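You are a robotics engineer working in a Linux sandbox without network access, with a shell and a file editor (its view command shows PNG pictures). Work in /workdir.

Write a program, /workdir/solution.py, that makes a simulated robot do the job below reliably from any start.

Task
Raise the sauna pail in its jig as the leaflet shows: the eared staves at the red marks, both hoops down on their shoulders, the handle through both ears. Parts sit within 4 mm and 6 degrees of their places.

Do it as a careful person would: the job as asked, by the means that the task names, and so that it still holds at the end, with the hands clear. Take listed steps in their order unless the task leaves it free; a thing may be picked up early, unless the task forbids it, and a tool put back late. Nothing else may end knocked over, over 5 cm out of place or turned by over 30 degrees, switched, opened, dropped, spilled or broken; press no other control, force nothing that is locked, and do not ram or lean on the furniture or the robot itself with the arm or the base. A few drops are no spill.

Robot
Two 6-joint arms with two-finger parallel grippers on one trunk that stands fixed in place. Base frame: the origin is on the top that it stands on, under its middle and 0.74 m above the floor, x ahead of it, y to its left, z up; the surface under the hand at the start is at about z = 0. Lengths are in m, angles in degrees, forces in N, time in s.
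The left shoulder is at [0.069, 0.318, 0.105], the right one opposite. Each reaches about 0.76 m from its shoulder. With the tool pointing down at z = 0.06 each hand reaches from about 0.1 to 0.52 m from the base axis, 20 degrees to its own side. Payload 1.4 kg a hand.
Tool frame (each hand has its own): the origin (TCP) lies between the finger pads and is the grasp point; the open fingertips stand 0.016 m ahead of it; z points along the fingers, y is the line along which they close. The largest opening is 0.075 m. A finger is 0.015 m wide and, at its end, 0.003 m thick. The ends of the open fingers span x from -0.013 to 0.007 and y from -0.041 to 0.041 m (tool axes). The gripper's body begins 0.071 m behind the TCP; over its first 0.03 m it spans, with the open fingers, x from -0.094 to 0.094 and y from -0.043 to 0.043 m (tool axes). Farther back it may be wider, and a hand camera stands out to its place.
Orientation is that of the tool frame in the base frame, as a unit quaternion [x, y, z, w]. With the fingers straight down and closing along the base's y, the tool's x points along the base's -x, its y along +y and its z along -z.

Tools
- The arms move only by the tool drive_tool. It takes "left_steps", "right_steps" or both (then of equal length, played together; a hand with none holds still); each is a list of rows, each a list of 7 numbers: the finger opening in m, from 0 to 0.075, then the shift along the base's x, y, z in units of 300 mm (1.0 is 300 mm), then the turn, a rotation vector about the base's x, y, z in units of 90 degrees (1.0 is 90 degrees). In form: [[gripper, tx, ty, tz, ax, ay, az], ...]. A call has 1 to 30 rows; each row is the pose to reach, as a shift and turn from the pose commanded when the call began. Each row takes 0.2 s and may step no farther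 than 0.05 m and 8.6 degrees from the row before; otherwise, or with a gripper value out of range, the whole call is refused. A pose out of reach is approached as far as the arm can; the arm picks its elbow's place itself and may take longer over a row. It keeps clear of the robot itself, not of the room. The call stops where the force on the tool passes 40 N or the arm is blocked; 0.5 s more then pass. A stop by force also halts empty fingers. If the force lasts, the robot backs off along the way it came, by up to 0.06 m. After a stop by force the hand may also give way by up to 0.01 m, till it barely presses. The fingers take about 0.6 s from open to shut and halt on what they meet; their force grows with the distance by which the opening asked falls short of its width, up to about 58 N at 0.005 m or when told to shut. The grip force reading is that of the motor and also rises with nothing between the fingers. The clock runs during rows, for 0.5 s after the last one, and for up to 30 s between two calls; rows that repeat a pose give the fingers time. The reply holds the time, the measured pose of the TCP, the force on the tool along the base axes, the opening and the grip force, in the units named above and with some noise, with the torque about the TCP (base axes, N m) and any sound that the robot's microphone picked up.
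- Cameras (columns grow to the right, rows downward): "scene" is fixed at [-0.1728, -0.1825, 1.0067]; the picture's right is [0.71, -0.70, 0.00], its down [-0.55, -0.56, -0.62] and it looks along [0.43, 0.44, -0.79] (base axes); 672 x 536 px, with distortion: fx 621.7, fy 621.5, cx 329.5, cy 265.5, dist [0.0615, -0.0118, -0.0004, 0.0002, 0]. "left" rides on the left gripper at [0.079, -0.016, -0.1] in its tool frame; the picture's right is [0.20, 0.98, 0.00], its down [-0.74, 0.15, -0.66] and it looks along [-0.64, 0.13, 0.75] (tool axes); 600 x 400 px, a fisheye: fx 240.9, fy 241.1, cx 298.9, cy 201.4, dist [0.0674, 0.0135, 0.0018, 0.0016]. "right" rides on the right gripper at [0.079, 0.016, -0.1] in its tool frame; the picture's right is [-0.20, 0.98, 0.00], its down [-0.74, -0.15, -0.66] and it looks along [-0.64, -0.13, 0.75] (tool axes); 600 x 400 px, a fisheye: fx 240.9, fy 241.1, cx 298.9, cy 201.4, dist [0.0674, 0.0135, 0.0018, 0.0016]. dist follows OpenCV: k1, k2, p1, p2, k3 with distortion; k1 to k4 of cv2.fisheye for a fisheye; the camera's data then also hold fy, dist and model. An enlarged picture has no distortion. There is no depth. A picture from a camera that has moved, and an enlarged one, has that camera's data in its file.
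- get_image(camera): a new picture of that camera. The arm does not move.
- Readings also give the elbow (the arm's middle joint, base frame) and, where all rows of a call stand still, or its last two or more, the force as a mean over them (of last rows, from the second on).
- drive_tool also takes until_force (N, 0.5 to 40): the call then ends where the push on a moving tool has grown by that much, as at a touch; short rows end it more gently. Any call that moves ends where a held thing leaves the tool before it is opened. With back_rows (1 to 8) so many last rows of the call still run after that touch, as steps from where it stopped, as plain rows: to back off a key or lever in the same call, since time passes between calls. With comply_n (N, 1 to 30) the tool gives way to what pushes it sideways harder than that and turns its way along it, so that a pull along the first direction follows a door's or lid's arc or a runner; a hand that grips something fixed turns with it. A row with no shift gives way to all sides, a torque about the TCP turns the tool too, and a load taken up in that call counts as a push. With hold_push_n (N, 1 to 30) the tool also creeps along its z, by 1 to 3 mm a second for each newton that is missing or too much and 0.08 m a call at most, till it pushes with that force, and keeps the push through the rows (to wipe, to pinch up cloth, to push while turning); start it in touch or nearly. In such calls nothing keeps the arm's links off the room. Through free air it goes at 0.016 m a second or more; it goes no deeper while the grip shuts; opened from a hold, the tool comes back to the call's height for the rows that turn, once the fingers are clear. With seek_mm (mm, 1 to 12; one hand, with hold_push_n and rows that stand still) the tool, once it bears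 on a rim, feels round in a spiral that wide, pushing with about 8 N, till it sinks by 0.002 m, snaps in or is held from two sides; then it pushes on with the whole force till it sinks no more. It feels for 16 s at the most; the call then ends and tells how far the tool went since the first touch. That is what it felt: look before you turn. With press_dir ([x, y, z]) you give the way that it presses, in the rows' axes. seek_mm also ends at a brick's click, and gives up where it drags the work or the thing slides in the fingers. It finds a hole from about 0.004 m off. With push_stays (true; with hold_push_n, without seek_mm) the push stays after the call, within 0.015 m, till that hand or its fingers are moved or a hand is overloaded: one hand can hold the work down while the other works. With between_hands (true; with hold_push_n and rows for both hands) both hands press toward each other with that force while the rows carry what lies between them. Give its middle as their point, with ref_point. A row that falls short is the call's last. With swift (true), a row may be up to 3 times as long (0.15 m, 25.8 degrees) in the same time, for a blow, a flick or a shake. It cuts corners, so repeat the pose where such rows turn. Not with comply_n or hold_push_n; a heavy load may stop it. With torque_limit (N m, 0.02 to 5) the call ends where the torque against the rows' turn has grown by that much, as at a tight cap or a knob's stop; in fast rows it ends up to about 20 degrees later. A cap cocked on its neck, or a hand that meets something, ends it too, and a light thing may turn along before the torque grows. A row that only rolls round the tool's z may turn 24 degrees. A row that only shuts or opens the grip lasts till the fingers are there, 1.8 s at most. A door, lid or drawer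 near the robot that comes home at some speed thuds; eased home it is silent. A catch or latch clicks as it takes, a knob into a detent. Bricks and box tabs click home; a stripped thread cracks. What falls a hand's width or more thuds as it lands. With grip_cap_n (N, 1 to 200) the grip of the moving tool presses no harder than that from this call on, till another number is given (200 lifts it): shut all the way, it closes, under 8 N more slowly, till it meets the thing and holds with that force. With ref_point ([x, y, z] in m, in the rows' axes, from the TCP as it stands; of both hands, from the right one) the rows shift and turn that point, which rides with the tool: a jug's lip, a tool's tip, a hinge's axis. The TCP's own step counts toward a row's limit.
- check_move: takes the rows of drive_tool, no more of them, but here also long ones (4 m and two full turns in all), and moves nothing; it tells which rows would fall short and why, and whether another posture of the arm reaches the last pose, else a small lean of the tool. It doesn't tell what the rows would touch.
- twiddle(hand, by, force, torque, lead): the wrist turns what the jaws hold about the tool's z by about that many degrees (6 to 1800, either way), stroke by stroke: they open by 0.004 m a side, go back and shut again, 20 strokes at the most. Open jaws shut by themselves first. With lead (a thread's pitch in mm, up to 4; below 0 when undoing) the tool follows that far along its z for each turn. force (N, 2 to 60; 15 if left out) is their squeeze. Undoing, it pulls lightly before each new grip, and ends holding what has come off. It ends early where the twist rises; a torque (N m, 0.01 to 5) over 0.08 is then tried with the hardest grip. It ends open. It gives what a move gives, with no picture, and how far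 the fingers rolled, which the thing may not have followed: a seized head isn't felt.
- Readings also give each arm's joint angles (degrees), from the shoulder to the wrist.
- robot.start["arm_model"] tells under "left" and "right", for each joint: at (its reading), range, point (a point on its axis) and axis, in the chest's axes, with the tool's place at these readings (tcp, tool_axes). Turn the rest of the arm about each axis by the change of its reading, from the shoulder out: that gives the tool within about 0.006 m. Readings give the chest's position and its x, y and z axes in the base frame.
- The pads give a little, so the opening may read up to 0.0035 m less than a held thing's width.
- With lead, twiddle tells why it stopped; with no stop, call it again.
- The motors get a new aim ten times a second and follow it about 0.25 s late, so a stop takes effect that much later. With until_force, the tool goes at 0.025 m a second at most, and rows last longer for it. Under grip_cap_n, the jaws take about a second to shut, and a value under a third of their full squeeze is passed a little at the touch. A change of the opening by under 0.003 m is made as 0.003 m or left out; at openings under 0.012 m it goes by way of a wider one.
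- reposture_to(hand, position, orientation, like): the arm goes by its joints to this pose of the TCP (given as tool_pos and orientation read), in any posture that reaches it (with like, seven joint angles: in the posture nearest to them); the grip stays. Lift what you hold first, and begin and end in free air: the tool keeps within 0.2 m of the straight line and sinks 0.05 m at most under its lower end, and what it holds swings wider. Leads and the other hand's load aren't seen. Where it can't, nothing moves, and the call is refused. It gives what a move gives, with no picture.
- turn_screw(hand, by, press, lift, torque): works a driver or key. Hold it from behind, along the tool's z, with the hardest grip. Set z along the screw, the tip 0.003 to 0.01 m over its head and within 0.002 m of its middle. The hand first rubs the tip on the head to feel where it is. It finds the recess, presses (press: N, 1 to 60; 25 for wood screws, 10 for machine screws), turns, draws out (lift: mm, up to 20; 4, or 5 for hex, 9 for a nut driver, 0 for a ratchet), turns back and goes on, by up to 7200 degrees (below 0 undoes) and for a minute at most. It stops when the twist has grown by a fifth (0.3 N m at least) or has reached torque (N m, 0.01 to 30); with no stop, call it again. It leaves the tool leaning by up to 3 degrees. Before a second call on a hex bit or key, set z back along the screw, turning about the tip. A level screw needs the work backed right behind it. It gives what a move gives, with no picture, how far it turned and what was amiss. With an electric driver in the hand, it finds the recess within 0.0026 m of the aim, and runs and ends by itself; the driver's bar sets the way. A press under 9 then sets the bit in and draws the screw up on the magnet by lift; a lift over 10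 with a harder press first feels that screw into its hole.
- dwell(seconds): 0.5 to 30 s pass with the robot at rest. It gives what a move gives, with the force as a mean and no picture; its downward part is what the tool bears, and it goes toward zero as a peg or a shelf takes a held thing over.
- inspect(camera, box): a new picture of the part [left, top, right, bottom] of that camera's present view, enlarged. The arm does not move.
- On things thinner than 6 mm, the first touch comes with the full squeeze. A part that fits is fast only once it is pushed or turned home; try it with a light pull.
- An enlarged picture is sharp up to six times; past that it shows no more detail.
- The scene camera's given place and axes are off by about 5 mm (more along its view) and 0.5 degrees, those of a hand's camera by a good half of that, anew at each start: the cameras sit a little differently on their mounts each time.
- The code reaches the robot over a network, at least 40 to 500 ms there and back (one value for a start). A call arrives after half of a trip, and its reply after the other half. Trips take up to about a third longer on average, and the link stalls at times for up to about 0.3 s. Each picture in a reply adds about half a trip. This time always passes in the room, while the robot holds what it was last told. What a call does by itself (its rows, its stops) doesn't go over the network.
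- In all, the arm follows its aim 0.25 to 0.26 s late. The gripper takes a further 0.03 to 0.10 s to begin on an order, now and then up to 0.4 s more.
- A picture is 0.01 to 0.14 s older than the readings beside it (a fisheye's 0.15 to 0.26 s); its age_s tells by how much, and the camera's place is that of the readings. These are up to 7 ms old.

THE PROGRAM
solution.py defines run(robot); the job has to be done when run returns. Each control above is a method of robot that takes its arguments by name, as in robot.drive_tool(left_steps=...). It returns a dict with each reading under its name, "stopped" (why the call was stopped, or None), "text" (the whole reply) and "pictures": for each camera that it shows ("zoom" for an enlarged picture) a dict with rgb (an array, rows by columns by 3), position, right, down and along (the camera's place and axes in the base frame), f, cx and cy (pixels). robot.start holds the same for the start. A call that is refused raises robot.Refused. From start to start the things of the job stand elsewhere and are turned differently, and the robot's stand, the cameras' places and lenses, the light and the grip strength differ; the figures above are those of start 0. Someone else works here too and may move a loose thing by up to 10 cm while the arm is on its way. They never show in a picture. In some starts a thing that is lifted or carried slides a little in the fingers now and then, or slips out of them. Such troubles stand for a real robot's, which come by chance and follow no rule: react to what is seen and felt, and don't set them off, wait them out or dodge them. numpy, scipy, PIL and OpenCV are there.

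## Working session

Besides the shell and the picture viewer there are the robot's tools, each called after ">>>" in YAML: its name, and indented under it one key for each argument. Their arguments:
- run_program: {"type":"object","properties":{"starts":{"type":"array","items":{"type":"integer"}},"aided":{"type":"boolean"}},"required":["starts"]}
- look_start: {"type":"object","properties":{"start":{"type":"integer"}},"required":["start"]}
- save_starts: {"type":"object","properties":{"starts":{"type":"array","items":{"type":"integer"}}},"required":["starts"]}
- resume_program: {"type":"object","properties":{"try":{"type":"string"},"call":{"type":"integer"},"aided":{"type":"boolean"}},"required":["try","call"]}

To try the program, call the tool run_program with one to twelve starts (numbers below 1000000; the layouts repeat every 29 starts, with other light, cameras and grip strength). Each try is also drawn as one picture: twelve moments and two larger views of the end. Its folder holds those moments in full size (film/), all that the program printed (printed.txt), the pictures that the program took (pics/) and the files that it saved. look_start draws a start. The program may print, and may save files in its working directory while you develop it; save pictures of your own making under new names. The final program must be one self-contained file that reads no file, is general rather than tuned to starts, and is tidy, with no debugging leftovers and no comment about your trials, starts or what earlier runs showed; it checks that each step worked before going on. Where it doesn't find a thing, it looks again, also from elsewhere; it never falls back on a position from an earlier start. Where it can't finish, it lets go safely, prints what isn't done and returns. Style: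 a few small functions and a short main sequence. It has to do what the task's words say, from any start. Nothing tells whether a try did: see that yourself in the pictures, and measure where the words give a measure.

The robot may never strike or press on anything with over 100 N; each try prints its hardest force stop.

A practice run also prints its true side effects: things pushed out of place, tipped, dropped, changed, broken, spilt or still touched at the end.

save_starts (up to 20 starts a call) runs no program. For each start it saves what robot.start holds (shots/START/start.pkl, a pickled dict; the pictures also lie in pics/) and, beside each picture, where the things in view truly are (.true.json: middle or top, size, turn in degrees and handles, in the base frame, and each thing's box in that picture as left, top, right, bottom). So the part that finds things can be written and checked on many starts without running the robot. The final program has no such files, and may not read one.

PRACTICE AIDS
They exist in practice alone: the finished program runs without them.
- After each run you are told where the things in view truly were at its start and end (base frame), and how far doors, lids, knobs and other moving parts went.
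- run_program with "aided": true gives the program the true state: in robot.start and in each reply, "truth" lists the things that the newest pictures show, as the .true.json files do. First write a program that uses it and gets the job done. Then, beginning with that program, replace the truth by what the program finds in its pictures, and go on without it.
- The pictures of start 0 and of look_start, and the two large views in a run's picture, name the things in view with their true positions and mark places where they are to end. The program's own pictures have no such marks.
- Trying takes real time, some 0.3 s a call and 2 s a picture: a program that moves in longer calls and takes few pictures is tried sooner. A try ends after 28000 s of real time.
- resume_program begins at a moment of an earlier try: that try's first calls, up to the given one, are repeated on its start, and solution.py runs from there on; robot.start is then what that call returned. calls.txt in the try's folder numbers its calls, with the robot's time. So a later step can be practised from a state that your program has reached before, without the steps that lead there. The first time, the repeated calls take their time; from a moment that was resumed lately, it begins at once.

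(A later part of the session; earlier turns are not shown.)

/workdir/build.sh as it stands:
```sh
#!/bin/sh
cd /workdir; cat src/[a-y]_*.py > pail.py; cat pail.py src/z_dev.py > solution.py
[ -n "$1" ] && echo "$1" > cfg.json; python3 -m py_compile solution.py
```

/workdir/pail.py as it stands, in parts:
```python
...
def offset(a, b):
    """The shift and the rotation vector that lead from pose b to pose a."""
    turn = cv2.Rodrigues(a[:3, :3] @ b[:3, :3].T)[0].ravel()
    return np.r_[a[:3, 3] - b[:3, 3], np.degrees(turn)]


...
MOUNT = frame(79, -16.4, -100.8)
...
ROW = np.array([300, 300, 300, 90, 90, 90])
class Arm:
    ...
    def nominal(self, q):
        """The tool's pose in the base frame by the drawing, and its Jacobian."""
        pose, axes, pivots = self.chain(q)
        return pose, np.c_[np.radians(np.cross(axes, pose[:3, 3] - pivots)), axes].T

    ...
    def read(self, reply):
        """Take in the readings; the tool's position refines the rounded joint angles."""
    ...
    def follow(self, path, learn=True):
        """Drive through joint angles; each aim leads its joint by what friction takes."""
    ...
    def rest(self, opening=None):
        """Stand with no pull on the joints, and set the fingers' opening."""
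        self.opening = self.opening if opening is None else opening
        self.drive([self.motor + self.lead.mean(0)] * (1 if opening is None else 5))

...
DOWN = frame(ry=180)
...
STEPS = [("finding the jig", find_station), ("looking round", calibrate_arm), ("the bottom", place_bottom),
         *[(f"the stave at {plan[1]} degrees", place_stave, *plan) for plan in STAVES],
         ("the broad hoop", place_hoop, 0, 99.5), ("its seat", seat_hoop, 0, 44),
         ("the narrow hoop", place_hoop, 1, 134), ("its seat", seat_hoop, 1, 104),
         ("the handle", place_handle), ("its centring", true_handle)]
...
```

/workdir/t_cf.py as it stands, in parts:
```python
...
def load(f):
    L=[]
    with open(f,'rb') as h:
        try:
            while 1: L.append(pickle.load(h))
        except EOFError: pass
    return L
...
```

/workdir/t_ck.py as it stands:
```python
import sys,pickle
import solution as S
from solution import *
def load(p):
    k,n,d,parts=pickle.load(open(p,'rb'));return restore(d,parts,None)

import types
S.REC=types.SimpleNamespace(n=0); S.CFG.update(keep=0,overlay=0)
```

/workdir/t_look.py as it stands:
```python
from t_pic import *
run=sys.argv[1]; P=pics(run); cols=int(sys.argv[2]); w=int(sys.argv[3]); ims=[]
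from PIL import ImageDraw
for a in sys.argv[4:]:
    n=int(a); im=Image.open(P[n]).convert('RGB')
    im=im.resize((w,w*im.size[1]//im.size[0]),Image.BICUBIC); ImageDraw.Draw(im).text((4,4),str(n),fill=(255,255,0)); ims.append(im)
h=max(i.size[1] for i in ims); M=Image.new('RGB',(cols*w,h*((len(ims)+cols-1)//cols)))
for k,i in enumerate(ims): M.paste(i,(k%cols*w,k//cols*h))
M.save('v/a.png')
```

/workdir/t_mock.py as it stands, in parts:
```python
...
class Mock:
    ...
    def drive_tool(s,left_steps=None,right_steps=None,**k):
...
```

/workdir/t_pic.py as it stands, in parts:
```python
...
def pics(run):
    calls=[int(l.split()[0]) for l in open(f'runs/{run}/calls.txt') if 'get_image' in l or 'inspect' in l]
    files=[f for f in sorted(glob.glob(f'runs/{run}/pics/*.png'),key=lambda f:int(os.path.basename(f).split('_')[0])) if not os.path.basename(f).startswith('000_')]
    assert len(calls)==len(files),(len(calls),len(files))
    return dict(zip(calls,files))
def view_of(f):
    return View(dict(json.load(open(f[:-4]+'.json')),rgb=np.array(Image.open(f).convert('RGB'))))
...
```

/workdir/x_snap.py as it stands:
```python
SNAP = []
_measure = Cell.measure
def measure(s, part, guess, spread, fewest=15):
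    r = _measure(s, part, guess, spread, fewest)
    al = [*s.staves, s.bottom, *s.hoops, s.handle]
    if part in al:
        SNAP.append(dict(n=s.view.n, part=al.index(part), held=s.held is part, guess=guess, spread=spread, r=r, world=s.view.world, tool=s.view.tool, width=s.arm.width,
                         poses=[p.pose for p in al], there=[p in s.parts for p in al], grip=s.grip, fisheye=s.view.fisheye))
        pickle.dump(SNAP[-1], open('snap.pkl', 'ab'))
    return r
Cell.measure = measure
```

View /workdir/runs/043_start106/film.png

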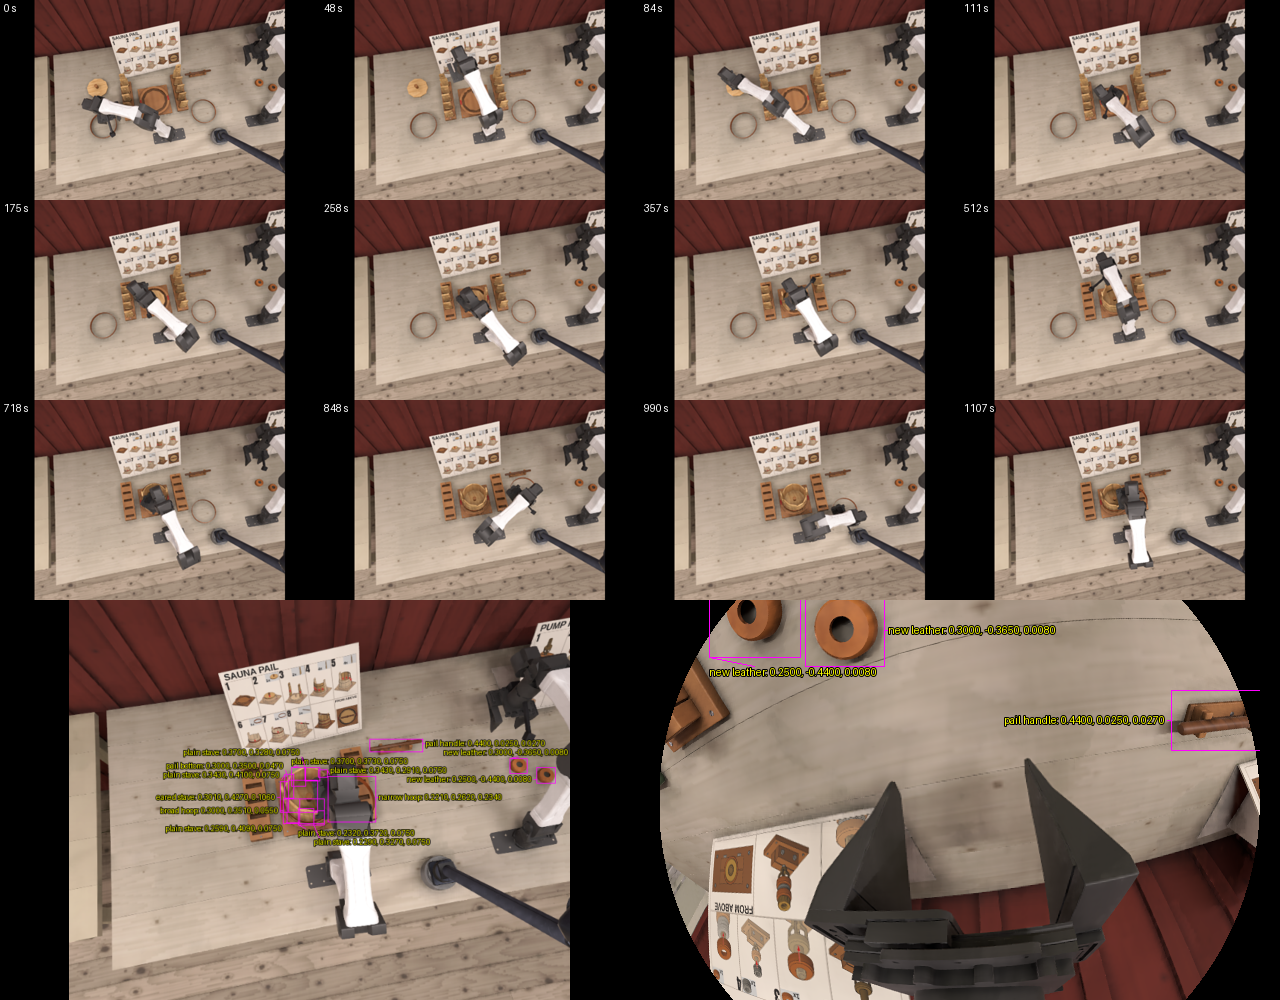

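```bash
cd /workdir; sed -n '505,570p' runs/043_start106/calls.txt | cut -c1-150; cat t_pic.py; ls runs/043_start106/pics | grep -v json | sort -n | awk -F_ '$1>520 && $1<660' | tr '\n' ' '
```

```text
505 754.3 s drive_tool
506 761.2 s drive_tool
507 764.1 s drive_tool
508 764.2 s get_image
509 765.8 s drive_tool
510 766.7 s drive_tool
511 767.7 s drive_tool
512 768.7 s drive_tool
513 769.6 s drive_tool
514 770.6 s drive_tool
515 771.6 s drive_tool
516 772.3 s drive_tool
517 773.3 s drive_tool
518 774.3 s drive_tool
519 775.2 s drive_tool
520 776.2 s drive_tool
521 777.2 s drive_tool
522 778.1 s drive_tool
523 779.1 s drive_tool
524 780.1 s drive_tool
525 781.0 s drive_tool
526 782.0 s drive_tool
527 783.0 s drive_tool
528 783.9 s drive_tool
529 784.9 s drive_tool
530 785.0 s get_image
531 786.9 s drive_tool
532 787.0 s get_image
533 789.3 s drive_tool
534 789.4 s get_image
535 791.8 s drive_tool
536 799.8 s drive_tool
537 805.1 s drive_tool
538 805.2 s get_image
539 807.4 s drive_tool
540 808.4 s drive_tool
541 809.8 s drive_tool
542 811.3 s dwell
543 812.7 s drive_tool
544 812.8 s get_image
545 815.0 s drive_tool
546 816.0 s drive_tool
547 817.4 s drive_tool
548 818.9 s dwell
549 820.6 s drive_tool
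550 820.7 s get_image
551 822.5 s drive_tool
552 823.5 s drive_tool
553 824.9 s drive_tool
554 826.5 s dwell
555 828.3 s drive_tool
556 828.4 s get_image
557 830.2 s drive_tool
558 831.4 s drive_tool
559 833.0 s dwell
560 834.7 s drive_tool
561 834.8 s get_image
562 836.6 s drive_tool
563 837.8 s drive_tool
564 839.3 s dwell
565 847.7 s drive_tool
566 851.2 s drive_tool
567 851.3 s get_image
568 853.7 s drive_tool
569 854.7 s drive_tool
570 855.6 s drive_tool
from t_ck import *
import glob,json,os
from PIL import Image
def pics(run):
    calls=[int(l.split()[0]) for l in open(f'runs/{run}/calls.txt') if 'get_image' in l or 'inspect' in l]
    files=[f for f in sorted(glob.glob(f'runs/{run}/pics/*.png'),key=lambda f:int(os.path.basename(f).split('_')[0])) if not os.path.basename(f).startswith('000_')]
    assert len(calls)==len(files),(len(calls),len(files))
    return dict(zip(calls,files))
def view_of(f):
    return View(dict(json.load(open(f[:-4]+'.json')),rgb=np.array(Image.open(f).convert('RGB'))))
def aligned(cell,f):
    """left-hand picture with the camera pose from the stated pose, the arm's errors and a jig fit"""
    v=view_of(f); a=cell.arm
    tool=v.stated@inv(MOUNT); q=a.solve(a.base@tool)
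    if q is None: q=a.q
    for _ in range(20):
        p,J=a.nominal(q); q=q+np.linalg.solve(J,offset(tool,p))
    a.q=q; cell.view=v; v.tool=inv(a.mount()); cov=a.cov; a.cov=cov+20*DRIFT
    ok=cell.calibrate(cell.jig,lambda z: inv(a.pose(change=z)@a.mount(z)),lambda pose: cell.scenery(cell.jig,pose,pose)); a.cov=cov
    return ok
S.CFG['verbose']=0
def steps(run):
    L=[l for l in open(f'runs/{run}/log.txt') if l.startswith('== ') and not l.startswith('== end')]
    return [(int(l.split()[1]),int(l.split('call ')[1].split(',')[0])) for l in L]
if __name__=='__main__':
    run=sys.argv[1]; slot=int(sys.argv[2]); P=pics(run); st=steps(run); lo,hi=map(int,sys.argv[3:5])
    for n,f in P.items():
        if 'left' not in f or not lo<=n<=hi: continue
        k=max(k for k,c in st if c<n); cell=load(f'runs/{run}/ck{k:02d}.pkl'); cell.hand=make_hand(12)
        ok=aligned(cell,f); ear=cell.staves[slot]
        seat=frame(rz={9:270,4:90}[slot])@frame(INSIDE+.2,0,FLOOR)
        fits=[cell.measure(ear,seat@frame(ry=r),(.5,1,.3,.5,1.5,1.5),40) for r in (2,0,-2,-4,-6)]
        sh,p=max(fits,key=lambda e:e[0])
        if sh>0.3: print(k,n,ok,round(sh,2),offset(inv(seat)@p,np.eye(4)),[round(f[0],2) for f in fits],flush=True)
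531_left.png 535_left.png 538_left.png 543_left.png 546_left.png 549_left.png 554_left.png 576_left.png 578_left.png 580_left.png 585_left.png 591_left.png 597_left.png 603_left.png 608_left.png 615_left.png 630_left.png 631_left.png 646_left.png 647_left.png 655_left.png 
```

```bash
cd /workdir; python3 - <<'E'
from t_pic import *
P=pics('043_start106')
print([n for n in P if n>495])
for n in P:
    if 500<n<610:
        v=view_of(P[n]); t=v.stated@inv(MOUNT); print(n,os.path.basename(P[n]),t[:3,3].round(1),offset(t,DOWN)[3:].round(1))
E
python3 t_look.py 043_start106 3 500 508 530 532 534 538 544 550 556 561
```

```text
Traceback (most recent call last):
  File "<stdin>", line 1, in <module>
  File "/workdir/t_pic.py", line 1, in <module>
    from t_ck import *
  File "/workdir/t_ck.py", line 8, in <module>
    S.REC=types.SimpleNamespace(n=0); S.CFG.update(keep=0,overlay=0)
                                      ^^^^^
AttributeError: module 'solution' has no attribute 'CFG'
Traceback (most recent call last):
  File "/workdir/t_look.py", line 1, in <module>
    from t_pic import *
  File "/workdir/t_pic.py", line 1, in <module>
    from t_ck import *
  File "/workdir/t_ck.py", line 8, in <module>
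    S.REC=types.SimpleNamespace(n=0); S.CFG.update(keep=0,overlay=0)
                                      ^^^^^
AttributeError: module 'solution' has no attribute 'CFG'
```

View /workdir/v/a.png

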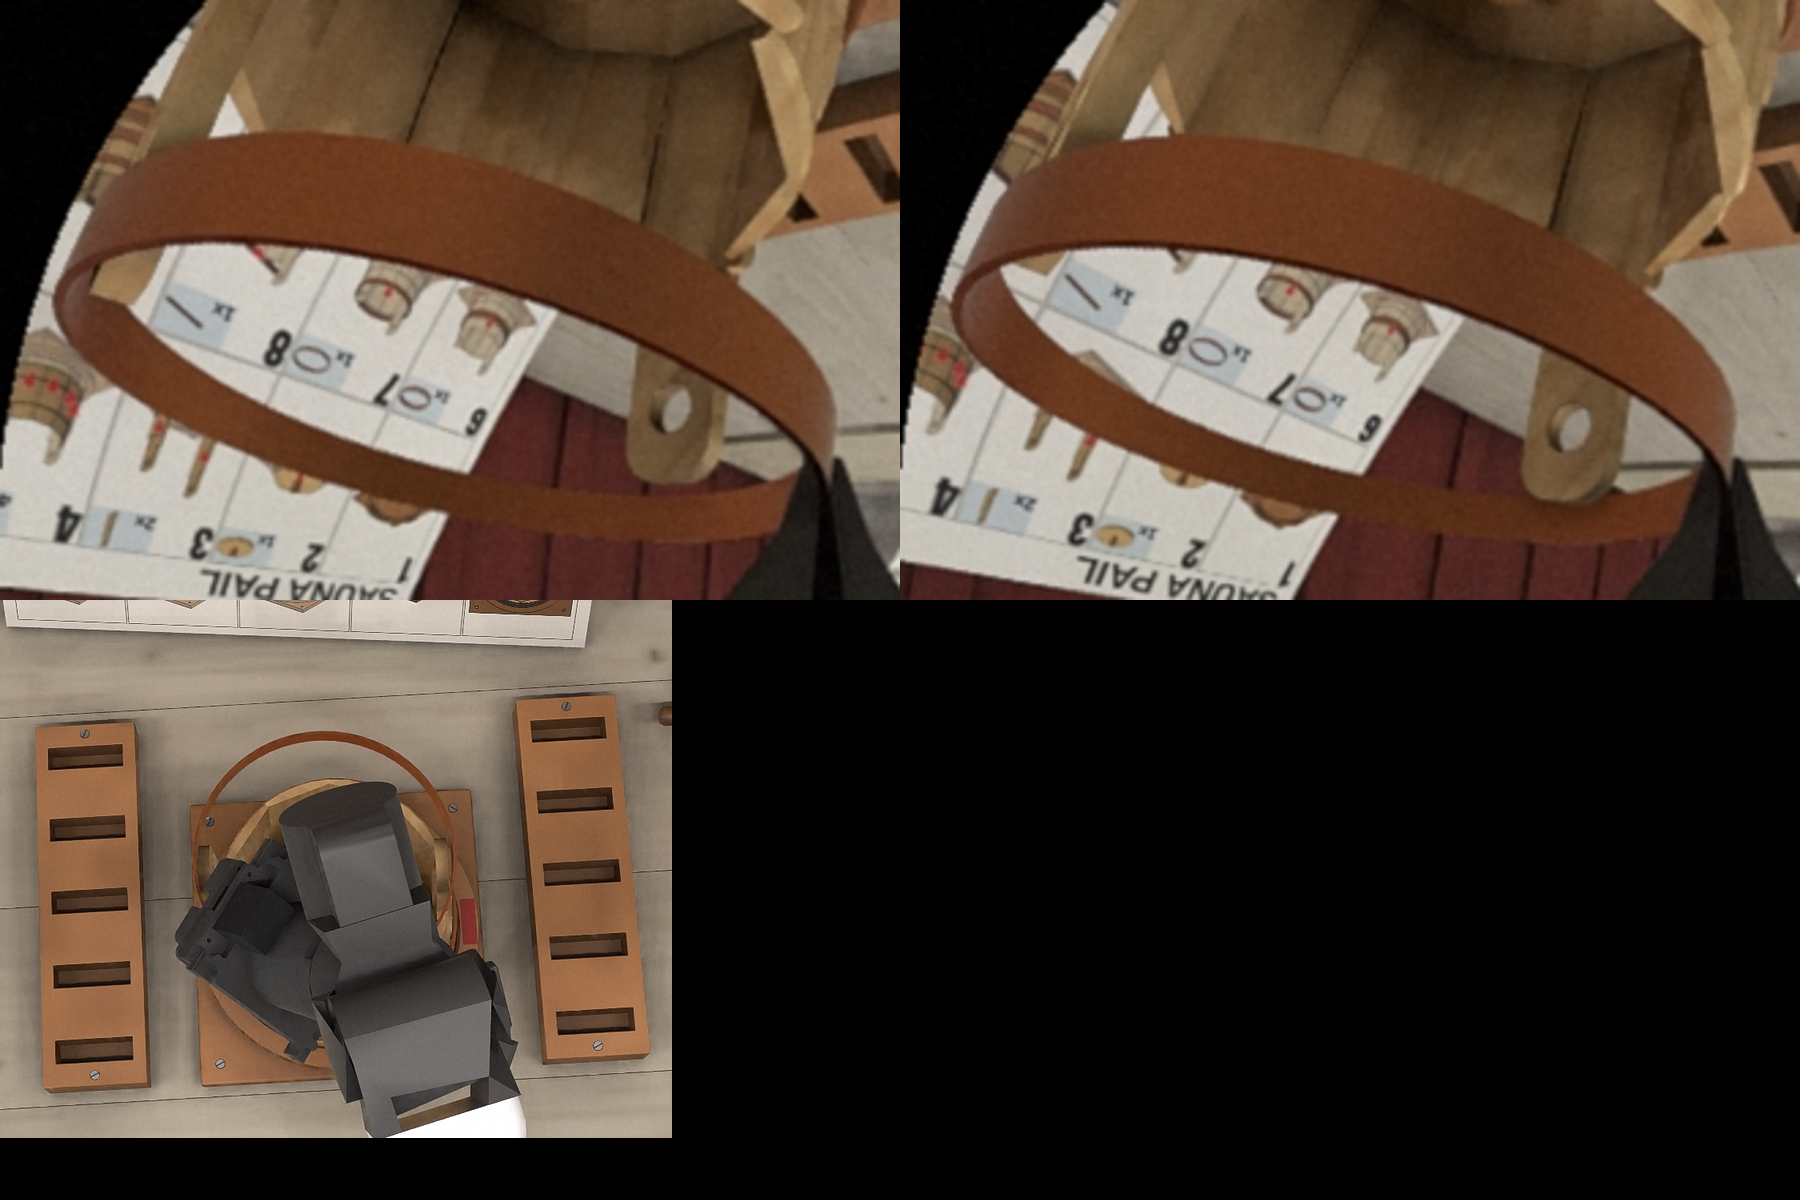

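```bash
cd /workdir; ./build.sh '{"keep":0,"extra":"/workdir/x_snap.py"}'; python3 - <<'E'
from t_pic import *
P=pics('043_start106')
for n in P:
    if 500<n<650:
        v=view_of(P[n]); t=v.stated@inv(MOUNT); print(n,os.path.basename(P[n]),t[:3,3].round(1),offset(t,DOWN)[3:].round(1))
E
python3 t_look.py 043_start106 3 450 508 530 532 534 538 544 550 556 561
```

```text
501 546_left.png [358.  551.3 255.9] [ 13.3 -28.   41. ]
504 549_left.png [307.8  80.  263.5] [  6.8 -36.  -96.5]
508 554_left.png [146.3 100.4  48.4] [  1.  -38.   14.5]
530 576_left.png [147.6 106.1  26.3] [  2.  -38.3  14.7]
532 578_left.png [148.4 105.3  27.3] [  1.9 -38.1  15. ]
534 580_left.png [151.8 101.1  63.8] [  0.8 -38.1  15.6]
538 585_left.png [232.7 369.7 262.9] [ 22.5 -38.4  51. ]
544 591_left.png [229.2 371.7 264.2] [ 23.8 -38.9  52.8]
550 597_left.png [231.2 373.2 267.7] [ 23.5 -40.2  53. ]
556 603_left.png [232.  373.2 268.2] [ 23.2 -40.9  53. ]
561 608_left.png [234.  373.5 268.9] [ 22.9 -40.8  53.2]
567 615_left.png [148.5  96.2  58.5] [  0.9 -37.5  15.8]
582 630_left.png [147.7 106.8  53.1] [  3.2 -37.8  15.7]
583 631_left.png [147.7 106.8  53. ] [  3.2 -37.8  15.7]
598 646_left.png [147.3 109.3  53.9] [  3.4 -37.9  15.6]
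599 647_left.png [147.4 109.1  53.9] [  3.4 -37.9  15.6]
606 655_left.png [147.9 104.1  66.9] [  1.9 -37.7  14.5]
621 670_left.png [147.1 109.4  54.8] [  3.6 -37.9  15.2]
622 671_left.png [147.1 109.4  54.8] [  3.6 -37.9  15.2]
637 686_left.png [147.1 108.   55.7] [  2.9 -37.9  15.6]
638 687_left.png [147.1 108.   55.7] [  2.9 -37.9  15.6]
645 694_left.png [148.1 103.9  64.6] [  1.6 -37.9  16.3]
```

View /workdir/v/a.png

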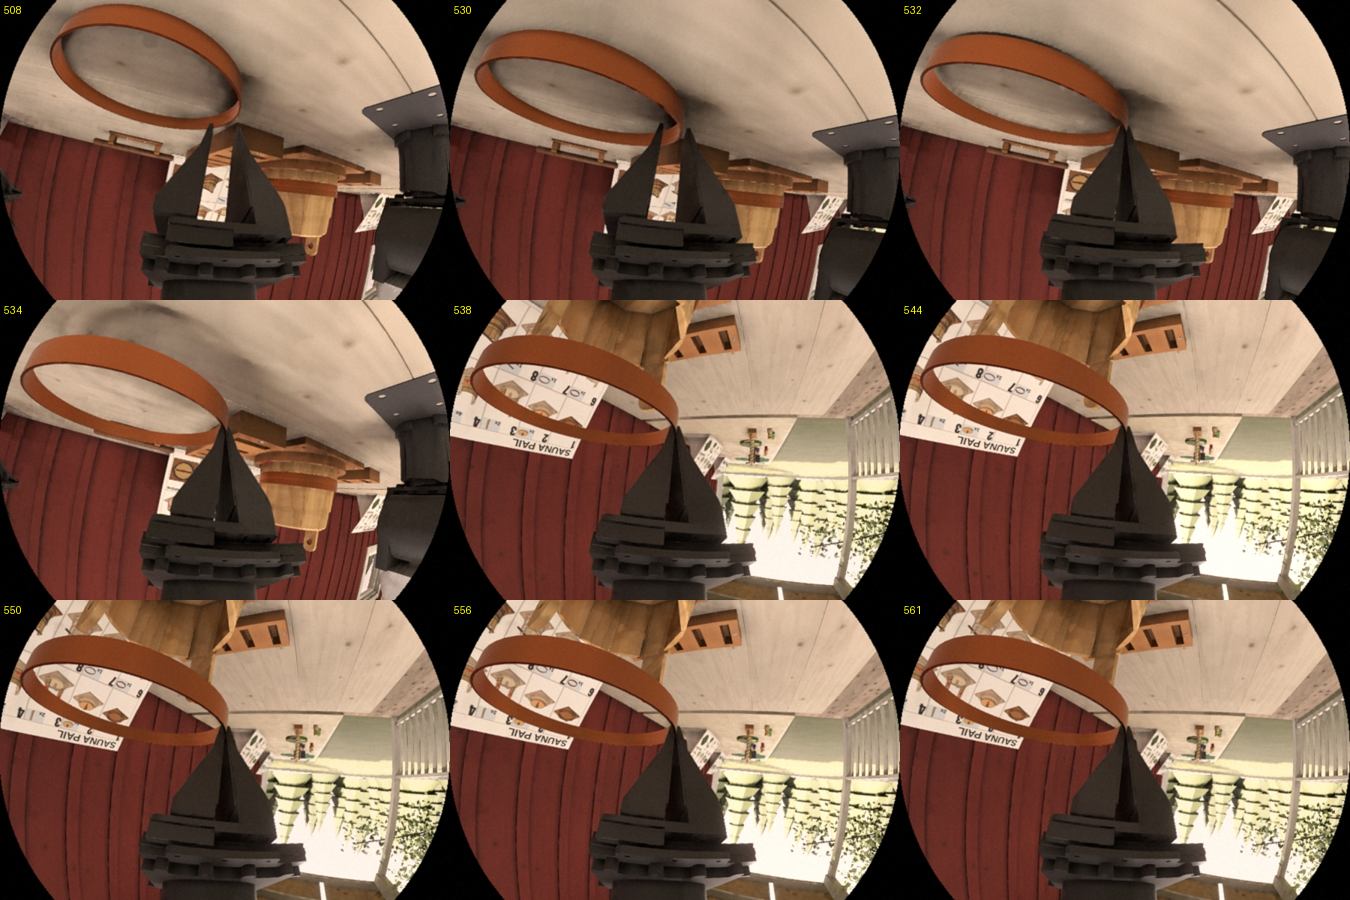

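```bash
cd /workdir; cat x_glide.py; ./build.sh '{"keep":0,"extra":"/workdir/x_glide.py","stop":16}'
```

```text
SNAP = []
_measure = Cell.measure
def measure(s, part, guess, spread, fewest=15):
    r = _measure(s, part, guess, spread, fewest)
    al = [*s.staves, s.bottom, *s.hoops, s.handle]
    if part in al:
        SNAP.append(dict(n=s.view.n, part=al.index(part), held=s.held is part, guess=guess, spread=spread, r=r, world=s.view.world, tool=s.view.tool, width=s.arm.width,
                         poses=[p.pose for p in al], there=[p in s.parts for p in al], grip=s.grip, fisheye=s.view.fisheye))
        pickle.dump(SNAP[-1], open('snap.pkl', 'ab'))
    return r
Cell.measure = measure
def glide(self, goal, point=np.eye(4), stride=3):
    start = self.pose() @ point
    step = offset(goal, start)
    count = int(norm(step[:3]) / stride) + 1
    for i in range(count):
        target = moved(start, step * (i + 1) / count)
        q0 = self.q.copy(); want = self.solve(target @ inv(point), self.q)
        self.line(target @ inv(point), np.inf)
        o = offset(target, self.pose() @ point); lag = o[:3] @ unit(step[:3])
        if norm(o[:3]) > 2: log(f'   glide {REC.n} {i + 1}/{count} lag {lag:.1f}', o, 'want', want - q0, 'got', self.q - q0, 'F', self.force)
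        if lag >= stride + 2:
            cell = REC.cell; v = cell.view
            u, w = cell.scene.project(apply(cell.scene.world, np.array([0, 0, 180.]))).astype(int).tolist()
            cell.robot.get_image(camera='left'); cell.robot.inspect(camera='scene', box=[u - 70, w - 70, u + 70, w + 70])
        require(lag < stride + 2, "the way is blocked")
Arm.glide = glide
```

>>> run_program:
  starts: [106,135,164]

```text
start 106: the program ran to its end; ended at 931 s after 635 calls; force stops 0; side effects: none; picture: runs/044_start106/film.png
truly, at the start (base frame, m): pail bottom middle [0.459, 0.709, 0.025], turned -79.0 degrees; plain stave middle [0.226, 0.52, 0.069], turned -90.0 degrees; plain stave middle [0.278, 0.52, 0.069], turned -90.0 degrees; plain stave middle [0.33, 0.52, 0.069], turned -90.0 degrees; plain stave middle [0.382, 0.52, 0.069], turned -90.0 degrees; eared stave middle [0.434, 0.52, 0.1], turned -90.0 degrees; plain stave middle [0.226, 0.18, 0.069], turned -90.0 degrees; plain stave middle [0.278, 0.18, 0.069], turned -90.0 degrees; plain stave middle [0.33, 0.18, 0.069], turned -90.0 degrees; plain stave middle [0.382, 0.18, 0.069], turned -90.0 degrees; eared stave middle [0.434, 0.18, 0.1], turned -90.0 degrees; broad hoop middle [0.199, 0.693, 0.011], turned -65.0 degrees; narrow hoop middle [0.175, 0.049, 0.007], turned -94.0 degrees; pail handle middle [0.44, 0.025, 0.027], turned -90.0 degrees; new leather middle [0.3, -0.365, 0.008], turned -90.0 degrees; new leather middle [0.25, -0.44, 0.008], turned -90.0 degrees
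truly, at the end (base frame, m): pail bottom middle [0.3, 0.35, 0.047], turned -162.0 degrees; plain stave middle [0.259, 0.408, 0.075], turned -143.0 degrees; plain stave middle [0.343, 0.409, 0.075], turned 144.0 degrees; plain stave middle [0.232, 0.372, 0.075], turned -108.0 degrees; plain stave middle [0.37, 0.373, 0.075], turned 108.0 degrees; eared stave middle [0.301, 0.426, 0.106], turned 179.0 degrees; plain stave middle [0.229, 0.326, 0.075], turned -71.0 degrees; plain stave middle [0.257, 0.291, 0.075], turned -36.0 degrees; plain stave middle [0.343, 0.291, 0.075], turned 36.0 degrees; plain stave middle [0.369, 0.327, 0.075], turned 72.0 degrees; eared stave middle [0.3, 0.277, 0.106], turned 0.0 degrees; broad hoop middle [0.299, 0.351, 0.055], turned -24.0 degrees; narrow hoop middle [0.175, 0.045, 0.007], turned -94.0 degrees; pail handle middle [0.44, 0.025, 0.027], turned -90.0 degrees; new leather middle [0.3, -0.365, 0.008], turned -90.0 degrees; new leather middle [0.25, -0.44, 0.008], turned -90.0 degrees
   SLID at call 182 plain stave [-2.76  0.3   3.34 -0.5   1.97 -0.08]
   !! 426 stopped in row 7 (left hand): the held thing left the tool; the commanded pose is now the measured one []
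   TROUBLE at call 426: the broad hoop slipped out of the fingers
Trouble: the broad hoop slipped out of the fingers
   TROUBLE at call 558: the way is blocked
Trouble: the way is blocked
   TROUBLE at call 566: the way is blocked
Trouble: the way is blocked
   TROUBLE at call 574: the way is blocked
Trouble: the way is blocked
   TROUBLE at call 582: the way is blocked
Trouble: the way is blocked
   TROUBLE at call 590: the way is blocked
Trouble: the way is blocked
NOT DONE the narrow hoop
== end: call 635, 2481s cpu 134 0:0 1:1 2:16 3:56 4:101 5:137 6:169 7:200 8:235 9:271 10:309 11:342 12:378 13:410 14:520 15:522

start 135: the simulator could not run this start; take another

start 164: the simulator could not run this start; take another
```

```bash
cd /workdir; awk '/^== 15 /,/NOT DONE/' runs/044_start106/log.txt | grep -E "glide|settle|near|TROUB|route|==" | cut -c1-230 | head -40
```

```text
== 15 the narrow hoop: call 522, 2030s
   route 44 rows 0.1s
   route 44 rows 0.1s
   route 41 rows 0.1s
   settle 1.62 in 1
   glide 534 1/5 lag 0.5 [-0.47  5.08 -0.76  1.15  0.11 -0.04] want [ 0.    0.44  0.83 -1.35 -0.01 -0.01] got [ 0.    0.46  0.53 -2.2  -0.01  0.07] F [0.4 0.1 1. ]
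   glide 535 2/5 lag -0.0 [-0.39  4.19 -0.23  0.98  0.09  0.08] want [-0.    0.45  1.11 -0.52 -0.01 -0.1 ] got [ 0.    0.41  1.   -1.41 -0.   -0.16] F [-0.5 -0.8  1.4]
   glide 536 3/5 lag -0.6 [-0.26  2.42  0.47  0.83  0.08  0.01] want [-0.    0.54  0.91 -0.49 -0.01  0.05] got [ 0.    0.34  1.12 -1.34 -0.01  0.07] F [-0.8 -0.4  1. ]
   glide 538 5/5 lag 3.1 [-0.19  1.94 -3.2   0.66  0.09 -0.02] want [ 0.    0.66  0.6  -0.87 -0.01 -0.05] got [ 0.    0.09  0.21 -0.57  0.01 -0.  ] F [-0.7 -0.6  2. ]
   settle 1.63 in 7
   near True [-0.35 -1.04 -1.01  0.27 -0.13 -0.23] 6 6
   route 46 rows 1.3s
   glide 555 1/6 lag 2.8 [ 0.87  0.87 -2.58  0.15 -0.19  0.09] want [-0.1  -0.37  1.   -0.86  0.14 -0.19] got [ 0.   -0.    0.    0.    0.01 -0.1 ] F [ 0.4  0.  -1.4]
   glide 556 2/6 lag 6.6 [ 1.98  1.62 -6.13  0.31  0.    0.09] want [-0.2  -0.74  1.98 -1.72  0.27 -0.28] got [ 0.   -0.29  0.07 -0.09  0.03  0.01] F [ 1.3 -0.9  1.2]
   TROUBLE at call 558: the way is blocked
   route 3 rows 0.0s
   glide 563 1/7 lag 3.1 [ 0.57 -0.65 -3.31 -0.19  0.13 -0.08] want [ 0.   -0.25  0.85 -0.56  0.18  0.  ] got [ 0.02 -0.09 -0.   -0.01  0.38  0.  ] F [ 0.5  1.3 -1.6]
   glide 564 2/7 lag 7.7 [ 0.23  2.82 -7.24  0.68  0.74  0.34] want [-0.01 -0.41  1.69 -1.1  -0.03  0.  ] got [ 0.   -0.3   0.05 -0.26 -0.81  0.06] F [0.3 0.7 1. ]
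   TROUBLE at call 566: the way is blocked
   route 3 rows 0.0s
   glide 571 1/8 lag 3.1 [-0.36  0.24 -3.14  0.05  0.28  0.03] want [-0.01 -0.17  0.7  -0.35  0.13 -0.02] got [ 0.   -0.01 -0.04 -0.05  0.07 -0.  ] F [ 0.2 -0.2 -2. ]
   glide 572 2/8 lag 6.5 [-0.19 -0.18 -6.64  0.04  0.64  0.03] want [-0.03 -0.32  1.42 -0.64  0.19 -0.04] got [-0.21 -0.17 -0.   -0.13  0.03 -0.23] F [ 0.3 -1.1 -0.2]
   TROUBLE at call 574: the way is blocked
   route 3 rows 0.0s
   glide 579 1/9 lag 3.0 [-0.24 -0.12 -3.05 -0.    0.28 -0.07] want [-0.   -0.18  0.69 -0.34  0.09 -0.02] got [ 0.   -0.02 -0.03 -0.01  0.11  0.07] F [-0.3  1.4 -2.9]
   glide 580 2/9 lag 7.4 [ 1.03  0.21 -7.51  0.05  0.94 -0.04] want [-0.01 -0.33  1.39 -0.66  0.06 -0.1 ] got [ 0.   -0.53  0.01  0.03  0.01 -0.  ] F [ 0.3  0.1 -1.1]
   TROUBLE at call 582: the way is blocked
   route 3 rows 0.0s
   glide 587 1/8 lag 4.1 [-0.59 -0.01 -4.15 -0.04  0.57  0.  ] want [ 0.   -0.19  0.75 -0.4   0.05 -0.01] got [ 0.03 -0.16 -0.   -0.24  0.08  0.01] F [ 0.1  0.9 -0.8]
   glide 588 2/8 lag 8.3 [ 0.47  0.24 -8.35 -0.04  1.04  0.1 ] want [-0.03 -0.2   1.49 -0.56  0.03 -0.03] got [ 0.   -0.36 -0.02  0.02 -0.   -0.1 ] F [ 1.3 -1.8 -0.4]
   TROUBLE at call 590: the way is blocked
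```

```bash
cd /workdir; python3 - <<'E'
import pickle,numpy as np
np.set_printoptions(precision=2,suppress=True,linewidth=220)
S=pickle.load(open('runs/044_start106/servo.pkl','rb'))
for e in S:
    if 518<=e['n']<=570: print(e['n'],len(e['path']),'q',e['q'].round(1),'miss',e['path'][-1]-e['q'],'lead',e['lead'][0],e['lead'][1],'F',e['force'].round(0))
st=pickle.load(open('shots/0/start.pkl','rb')); print(np.array(st['arm_model']['left']['range']).T)
E
```

```text
518 3 q [-12.5 -39.7 133.9  55.4 117.8  35.3] miss [ 0.02 -0.57  0.43 -0.26 -0.07  0.04] lead [-0.54 -0.84 -1.44 -2.42 -0.88 -0.1 ] [0.36 0.39 0.32 0.91 0.79 1.08] F [ 0. -1.  2.]
520 6 q [-12.2 -38.5 124.9  61.4 117.9  36.1] miss [-0.1   0.41  0.19  0.08 -0.05 -0.6 ] lead [-0.54 -0.84 -1.44 -2.42 -0.88 -0.1 ] [0.36 0.39 0.32 0.91 0.79 1.08] F [-1.  2. -2.]
521 24 q [ 15.4 -33.6 115.2  57.1  86.2  53.9] miss [ 0.65 -0.19  0.06 -0.07 -0.04 -0.38] lead [-0.54 -0.84 -1.34 -2.42 -0.88 -0.1 ] [0.36 0.59 0.32 0.95 0.79 1.08] F [ 0. -1. -0.]
524 44 q [-38.8  15.2  58.1  76.3  94.2   2.4] miss [ 0.16  0.2   0.45  0.11 -0.12 -0.6 ] lead [-0.54 -0.84 -1.34 -2.42 -0.88 -0.1 ] [0.36 0.5  0.35 0.92 0.77 0.89] F [-3. -2. -3.]
527 44 q [ 50.6  -4.9  82.9  70.3  96.1 -50.2] miss [ 0.21  0.07  0.34  1.6   0.16 -0.27] lead [-0.46 -0.84 -1.12 -2.42 -0.88 -0.35] [0.36 0.6  0.35 0.97 0.72 0.89] F [ 2. -1.  2.]
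531 41 q [ 85.4 -10.4 134.   60.2 128.  101.9] miss [ 0.05 -0.12  0.2   1.55  0.28 -0.1 ] lead [-0.46 -0.81 -1.12 -2.17 -0.88 -0.48] [0.47 0.6  0.52 0.97 0.79 0.89] F [ 1. -2.  1.]
533 1 q [ 84.9 -10.7 134.2  62.  128.  101.5] miss [-0.09 -0.   -0.19 -0.14  0.03 -0.11] lead [-0.46 -0.87 -1.12 -1.92 -0.88 -0.48] [0.49 0.6  0.62 0.97 0.94 0.84] F [-1. -1. -1.]
534 1 q [ 84.9 -10.3 134.7  59.8 128.  101.6] miss [ 0.   -0.02  0.3   0.84  0.   -0.08] lead [-0.5  -0.87 -1.12 -1.92 -0.88 -0.54] [0.49 0.6  0.62 0.9  0.94 0.84] F [0. 0. 1.]
535 1 q [ 84.9  -9.8 135.7  58.4 128.  101.4] miss [-0.    0.04  0.11  0.89 -0.    0.07] lead [-0.5  -0.87 -1.12 -1.67 -0.88 -0.54] [0.49 0.59 0.77 0.9  0.94 0.84] F [-0. -1.  1.]
536 1 q [ 84.9  -9.5 136.8  57.  128.  101.5] miss [-0.    0.2  -0.21  0.85 -0.01 -0.02] lead [-0.5  -0.87 -1.12 -1.42 -0.88 -0.5 ] [0.49 0.61 0.83 0.9  0.94 0.84] F [-1. -0.  1.]
537 1 q [ 84.9  -8.9 137.6  55.9 128.  101.5] miss [ 0.    0.1  -0.16  0.53 -0.   -0.03] lead [-0.5  -0.87 -1.12 -1.17 -0.88 -0.5 ] [0.49 0.71 0.72 0.9  0.94 0.83] F [-1. -1.  1.]
538 1 q [ 84.9  -8.8 137.8  55.4 128.  101.5] miss [ 0.    0.57  0.39 -0.3  -0.02 -0.04] lead [-0.5  -0.87 -1.12 -0.92 -0.88 -0.52] [0.49 0.76 0.64 0.9  0.94 0.83] F [-1. -1.  2.]
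539 1 q [ 84.9  -8.8 137.8  55.3 128.  101.4] miss [ 0.    0.58  0.31 -0.16 -0.01  0.06] lead [-0.5  -0.87 -1.12 -1.07 -0.88 -0.54] [0.49 1.01 0.84 0.9  0.94 0.83] F [-0. -1.  1.]
540 1 q [ 84.9  -8.8 137.9  55.3 128.  101.4] miss [ 0.    0.55  0.31 -0.2   0.    0.  ] lead [-0.5  -0.87 -1.12 -1.15 -0.88 -0.54] [0.49 1.26 0.99 0.9  0.94 0.83] F [-1. -0.  2.]
541 1 q [ 84.9  -8.8 137.9  55.3 128.  101.4] miss [ 0.    0.55  0.31 -0.2   0.    0.  ] lead [-0.5  -0.87 -1.12 -1.25 -0.88 -0.54] [0.49 1.51 1.15 0.9  0.94 0.83] F [0. 0. 1.]
542 1 q [ 84.9  -8.8 137.9  55.3 128.  101.4] miss [ 0.    0.54  0.3  -0.2   0.    0.  ] lead [-0.5  -0.87 -1.12 -1.35 -0.88 -0.54] [0.49 1.76 1.3  0.9  0.94 0.83] F [-1.  1.  1.]
543 1 q [ 84.9  -8.7 137.9  55.3 128.  101.4] miss [ 0.    0.53  0.27 -0.2   0.    0.  ] lead [-0.5  -0.87 -1.12 -1.44 -0.88 -0.54] [0.49 2.01 1.4  0.9  0.94 0.83] F [-0. -1.  1.]
544 1 q [ 84.9  -8.7 137.9  55.3 128.  101.4] miss [ 0.    0.53  0.26 -0.21  0.    0.  ] lead [-0.5  -0.87 -1.12 -1.55 -0.88 -0.54] [0.49 2.2  1.4  0.9  0.94 0.83] F [-0. -0.  1.]
545 1 q [ 84.9  -8.3 137.9  55.4 128.  101.4] miss [ 0.    0.45  0.03 -0.11  0.    0.07] lead [-0.5  -0.87 -1.12 -1.65 -0.88 -0.54] [0.49 2.2  1.4  0.9  0.94 0.83] F [ 1.  2. -1.]
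549 6 q [ 84.6 -12.1 131.4  65.5 128.  100. ] miss [ 0.15  0.68  1.47 -1.57  0.05  1.02] lead [-0.5  -0.87 -1.12 -1.65 -0.88 -0.54] [0.49 2.2  1.4  0.9  0.94 0.87] F [ 0.  1. -3.]
551 2 q [ 84.8 -11.3 132.7  64.  128.  100.2] miss [-0.21 -0.08  0.28 -0.48  0.   -0.04] lead [-0.42 -0.62 -0.87 -1.65 -0.88 -0.29] [0.49 2.2  1.4  0.65 0.94 0.87] F [0. 0. 1.]
553 46 q [ -1.2 -29.9  98.8  83.6 125.9  42.3] miss [-0.7  -0.92  2.47 -2.67  0.91 -1.1 ] lead [-0.42 -0.62 -0.87 -1.89 -0.88 -0.29] [0.39 2.16 1.4  0.65 0.94 0.85] F [ 0. -0. -3.]
555 1 q [ -1.2 -29.9  98.8  83.6 125.9  42.2] miss [-0.1  -0.37  0.99 -0.86  0.13 -0.09] lead [-0.67 -0.87 -0.62 -1.89 -0.88 -0.54] [0.39 2.16 1.4  0.4  0.94 0.85] F [ 0.  0. -1.]
556 1 q [ -1.2 -30.2  98.9  83.5 125.9  42.3] miss [-0.2  -0.45  1.91 -1.63  0.24 -0.29] lead [-0.72 -1.05 -0.62 -2.14 -0.88 -0.58] [0.39 2.16 1.4  0.4  1.   0.85] F [ 1. -1.  1.]
559 3 q [ -1.2 -28.1  96.6  85.1 125.   42.6] miss [ 0.   -1.85  2.2  -1.48  0.83 -0.21] lead [-0.82 -1.28 -0.62 -2.39 -0.88 -0.73] [0.39 2.16 1.4  0.4  1.12 0.85] F [ 1. -0. -2.]
561 3 q [ -1.8 -30.4  98.8  82.3 125.4  41.2] miss [ 0.01 -0.34  2.14 -1.55  1.28  0.05] lead [-0.82 -1.28 -0.62 -2.39 -0.88 -0.73] [0.39 2.16 1.4  0.4  1.12 0.85] F [ 1. -2.  1.]
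563 1 q [ -1.8 -30.5  98.8  82.3 125.8  41.2] miss [-0.02 -0.16  0.85 -0.55 -0.2   0.  ] lead [-0.82 -1.45 -0.62 -2.64 -0.88 -0.7 ] [0.39 2.16 1.4  0.4  1.37 0.85] F [ 0.  1. -2.]
564 1 q [ -1.8 -30.8  98.9  82.1 125.   41.2] miss [-0.01 -0.11  1.64 -0.84  0.79 -0.05] lead [-0.82 -1.53 -0.62 -2.89 -0.88 -0.7 ] [0.39 2.16 1.4  0.4  1.27 0.85] F [0. 1. 1.]
567 3 q [ -1.9 -28.1  96.8  83.7 124.3  41.2] miss [ 0.02 -2.35  2.05 -1.32  1.15 -0.06] lead [-0.82 -1.58 -0.62 -3.14 -0.88 -0.7 ] [0.39 2.16 1.4  0.4  1.27 0.85] F [-1. -1. -1.]
569 3 q [ -1.7 -30.8  99.2  81.1 125.6  41.3] miss [-0.04  0.17  1.75 -0.39  1.06 -0.08] lead [-0.82 -1.58 -0.62 -3.14 -0.88 -0.7 ] [0.39 2.16 1.4  0.4  1.27 0.85] F [0. 1. 1.]
[[-148.  -88.    0.    2.  -88.    2. -118.]
 [ 173.  118.    0.  175.   88.  178.  118.]]
```

```bash
cd /workdir; cat > x_reach.py <<'E'
def probe(cell):
    arm = cell.arm
    S_ = {e['n']: e for e in pickle.load(open('/workdir/runs/044_start106/servo.pkl', 'rb'))}
    arm.follow(np.linspace(arm.q, [arm.q[0], -10, 70, 80, 90, arm.q[5]], 15))
    arm.follow(np.linspace(arm.q, S_[527]['q'], 25))
    arm.rest(18)
    raw = cell.robot.r
    def drive(**k):
        o = raw.drive_tool(**k); lines = [l for l in o['text'].split('\n') if not any(l.startswith(p) for p in ('left_', 'right_', 'chest', 't:'))]
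        print('   text', lines, [k for k in o if not k.startswith(('left_', 'right_', 'chest'))] if not drive.n else ''); drive.n += 1; return o
    drive.n = 0
    cell.robot.drive_tool = drive
    for n in (531, 533, 534, 535, 536, 537, 538, 539, 540, 541, 542, 543, 544, 545, 549, 551):
        aims = S_[n]['aims']
        if n in (538, 541, 544):
            print('check', raw.check_move(left_steps=[[0.018, *(offset(arm.nominal(aims[-1])[0], arm.aim) / ROW).tolist()]])['text'][:600])
        arm.drive(aims)
        print(n, 'aim-motor', aims[-1] - arm.motor, 'was', aims[-1] - S_[n]['m'], 'pos', arm.nominal(arm.motor)[0][:3, 3], 'F', arm.force)
    pose = arm.nominal(arm.motor + (0, -3, -3, 3, 0, 0))[0]
    try:
        o = raw.reposture_to(hand='left', position=(pose[:3, 3] / 1000).tolist(), orientation=Rotation.from_matrix(pose[:3, :3]).as_quat().tolist(), like=np.insert(arm.motor, 2, 0).tolist())
        m = arm.motor + (0, -3, -3, 3, 0, 0); arm.read(o); print('reposture', o['text'][:700], m - arm.motor)
    except raw.Refused as r: print('refused', r)
STEPS[:] = [('probe', probe)]
E
./build.sh '{"keep":0,"extra":"/workdir/x_reach.py"}'
```

```text
(no output)
```

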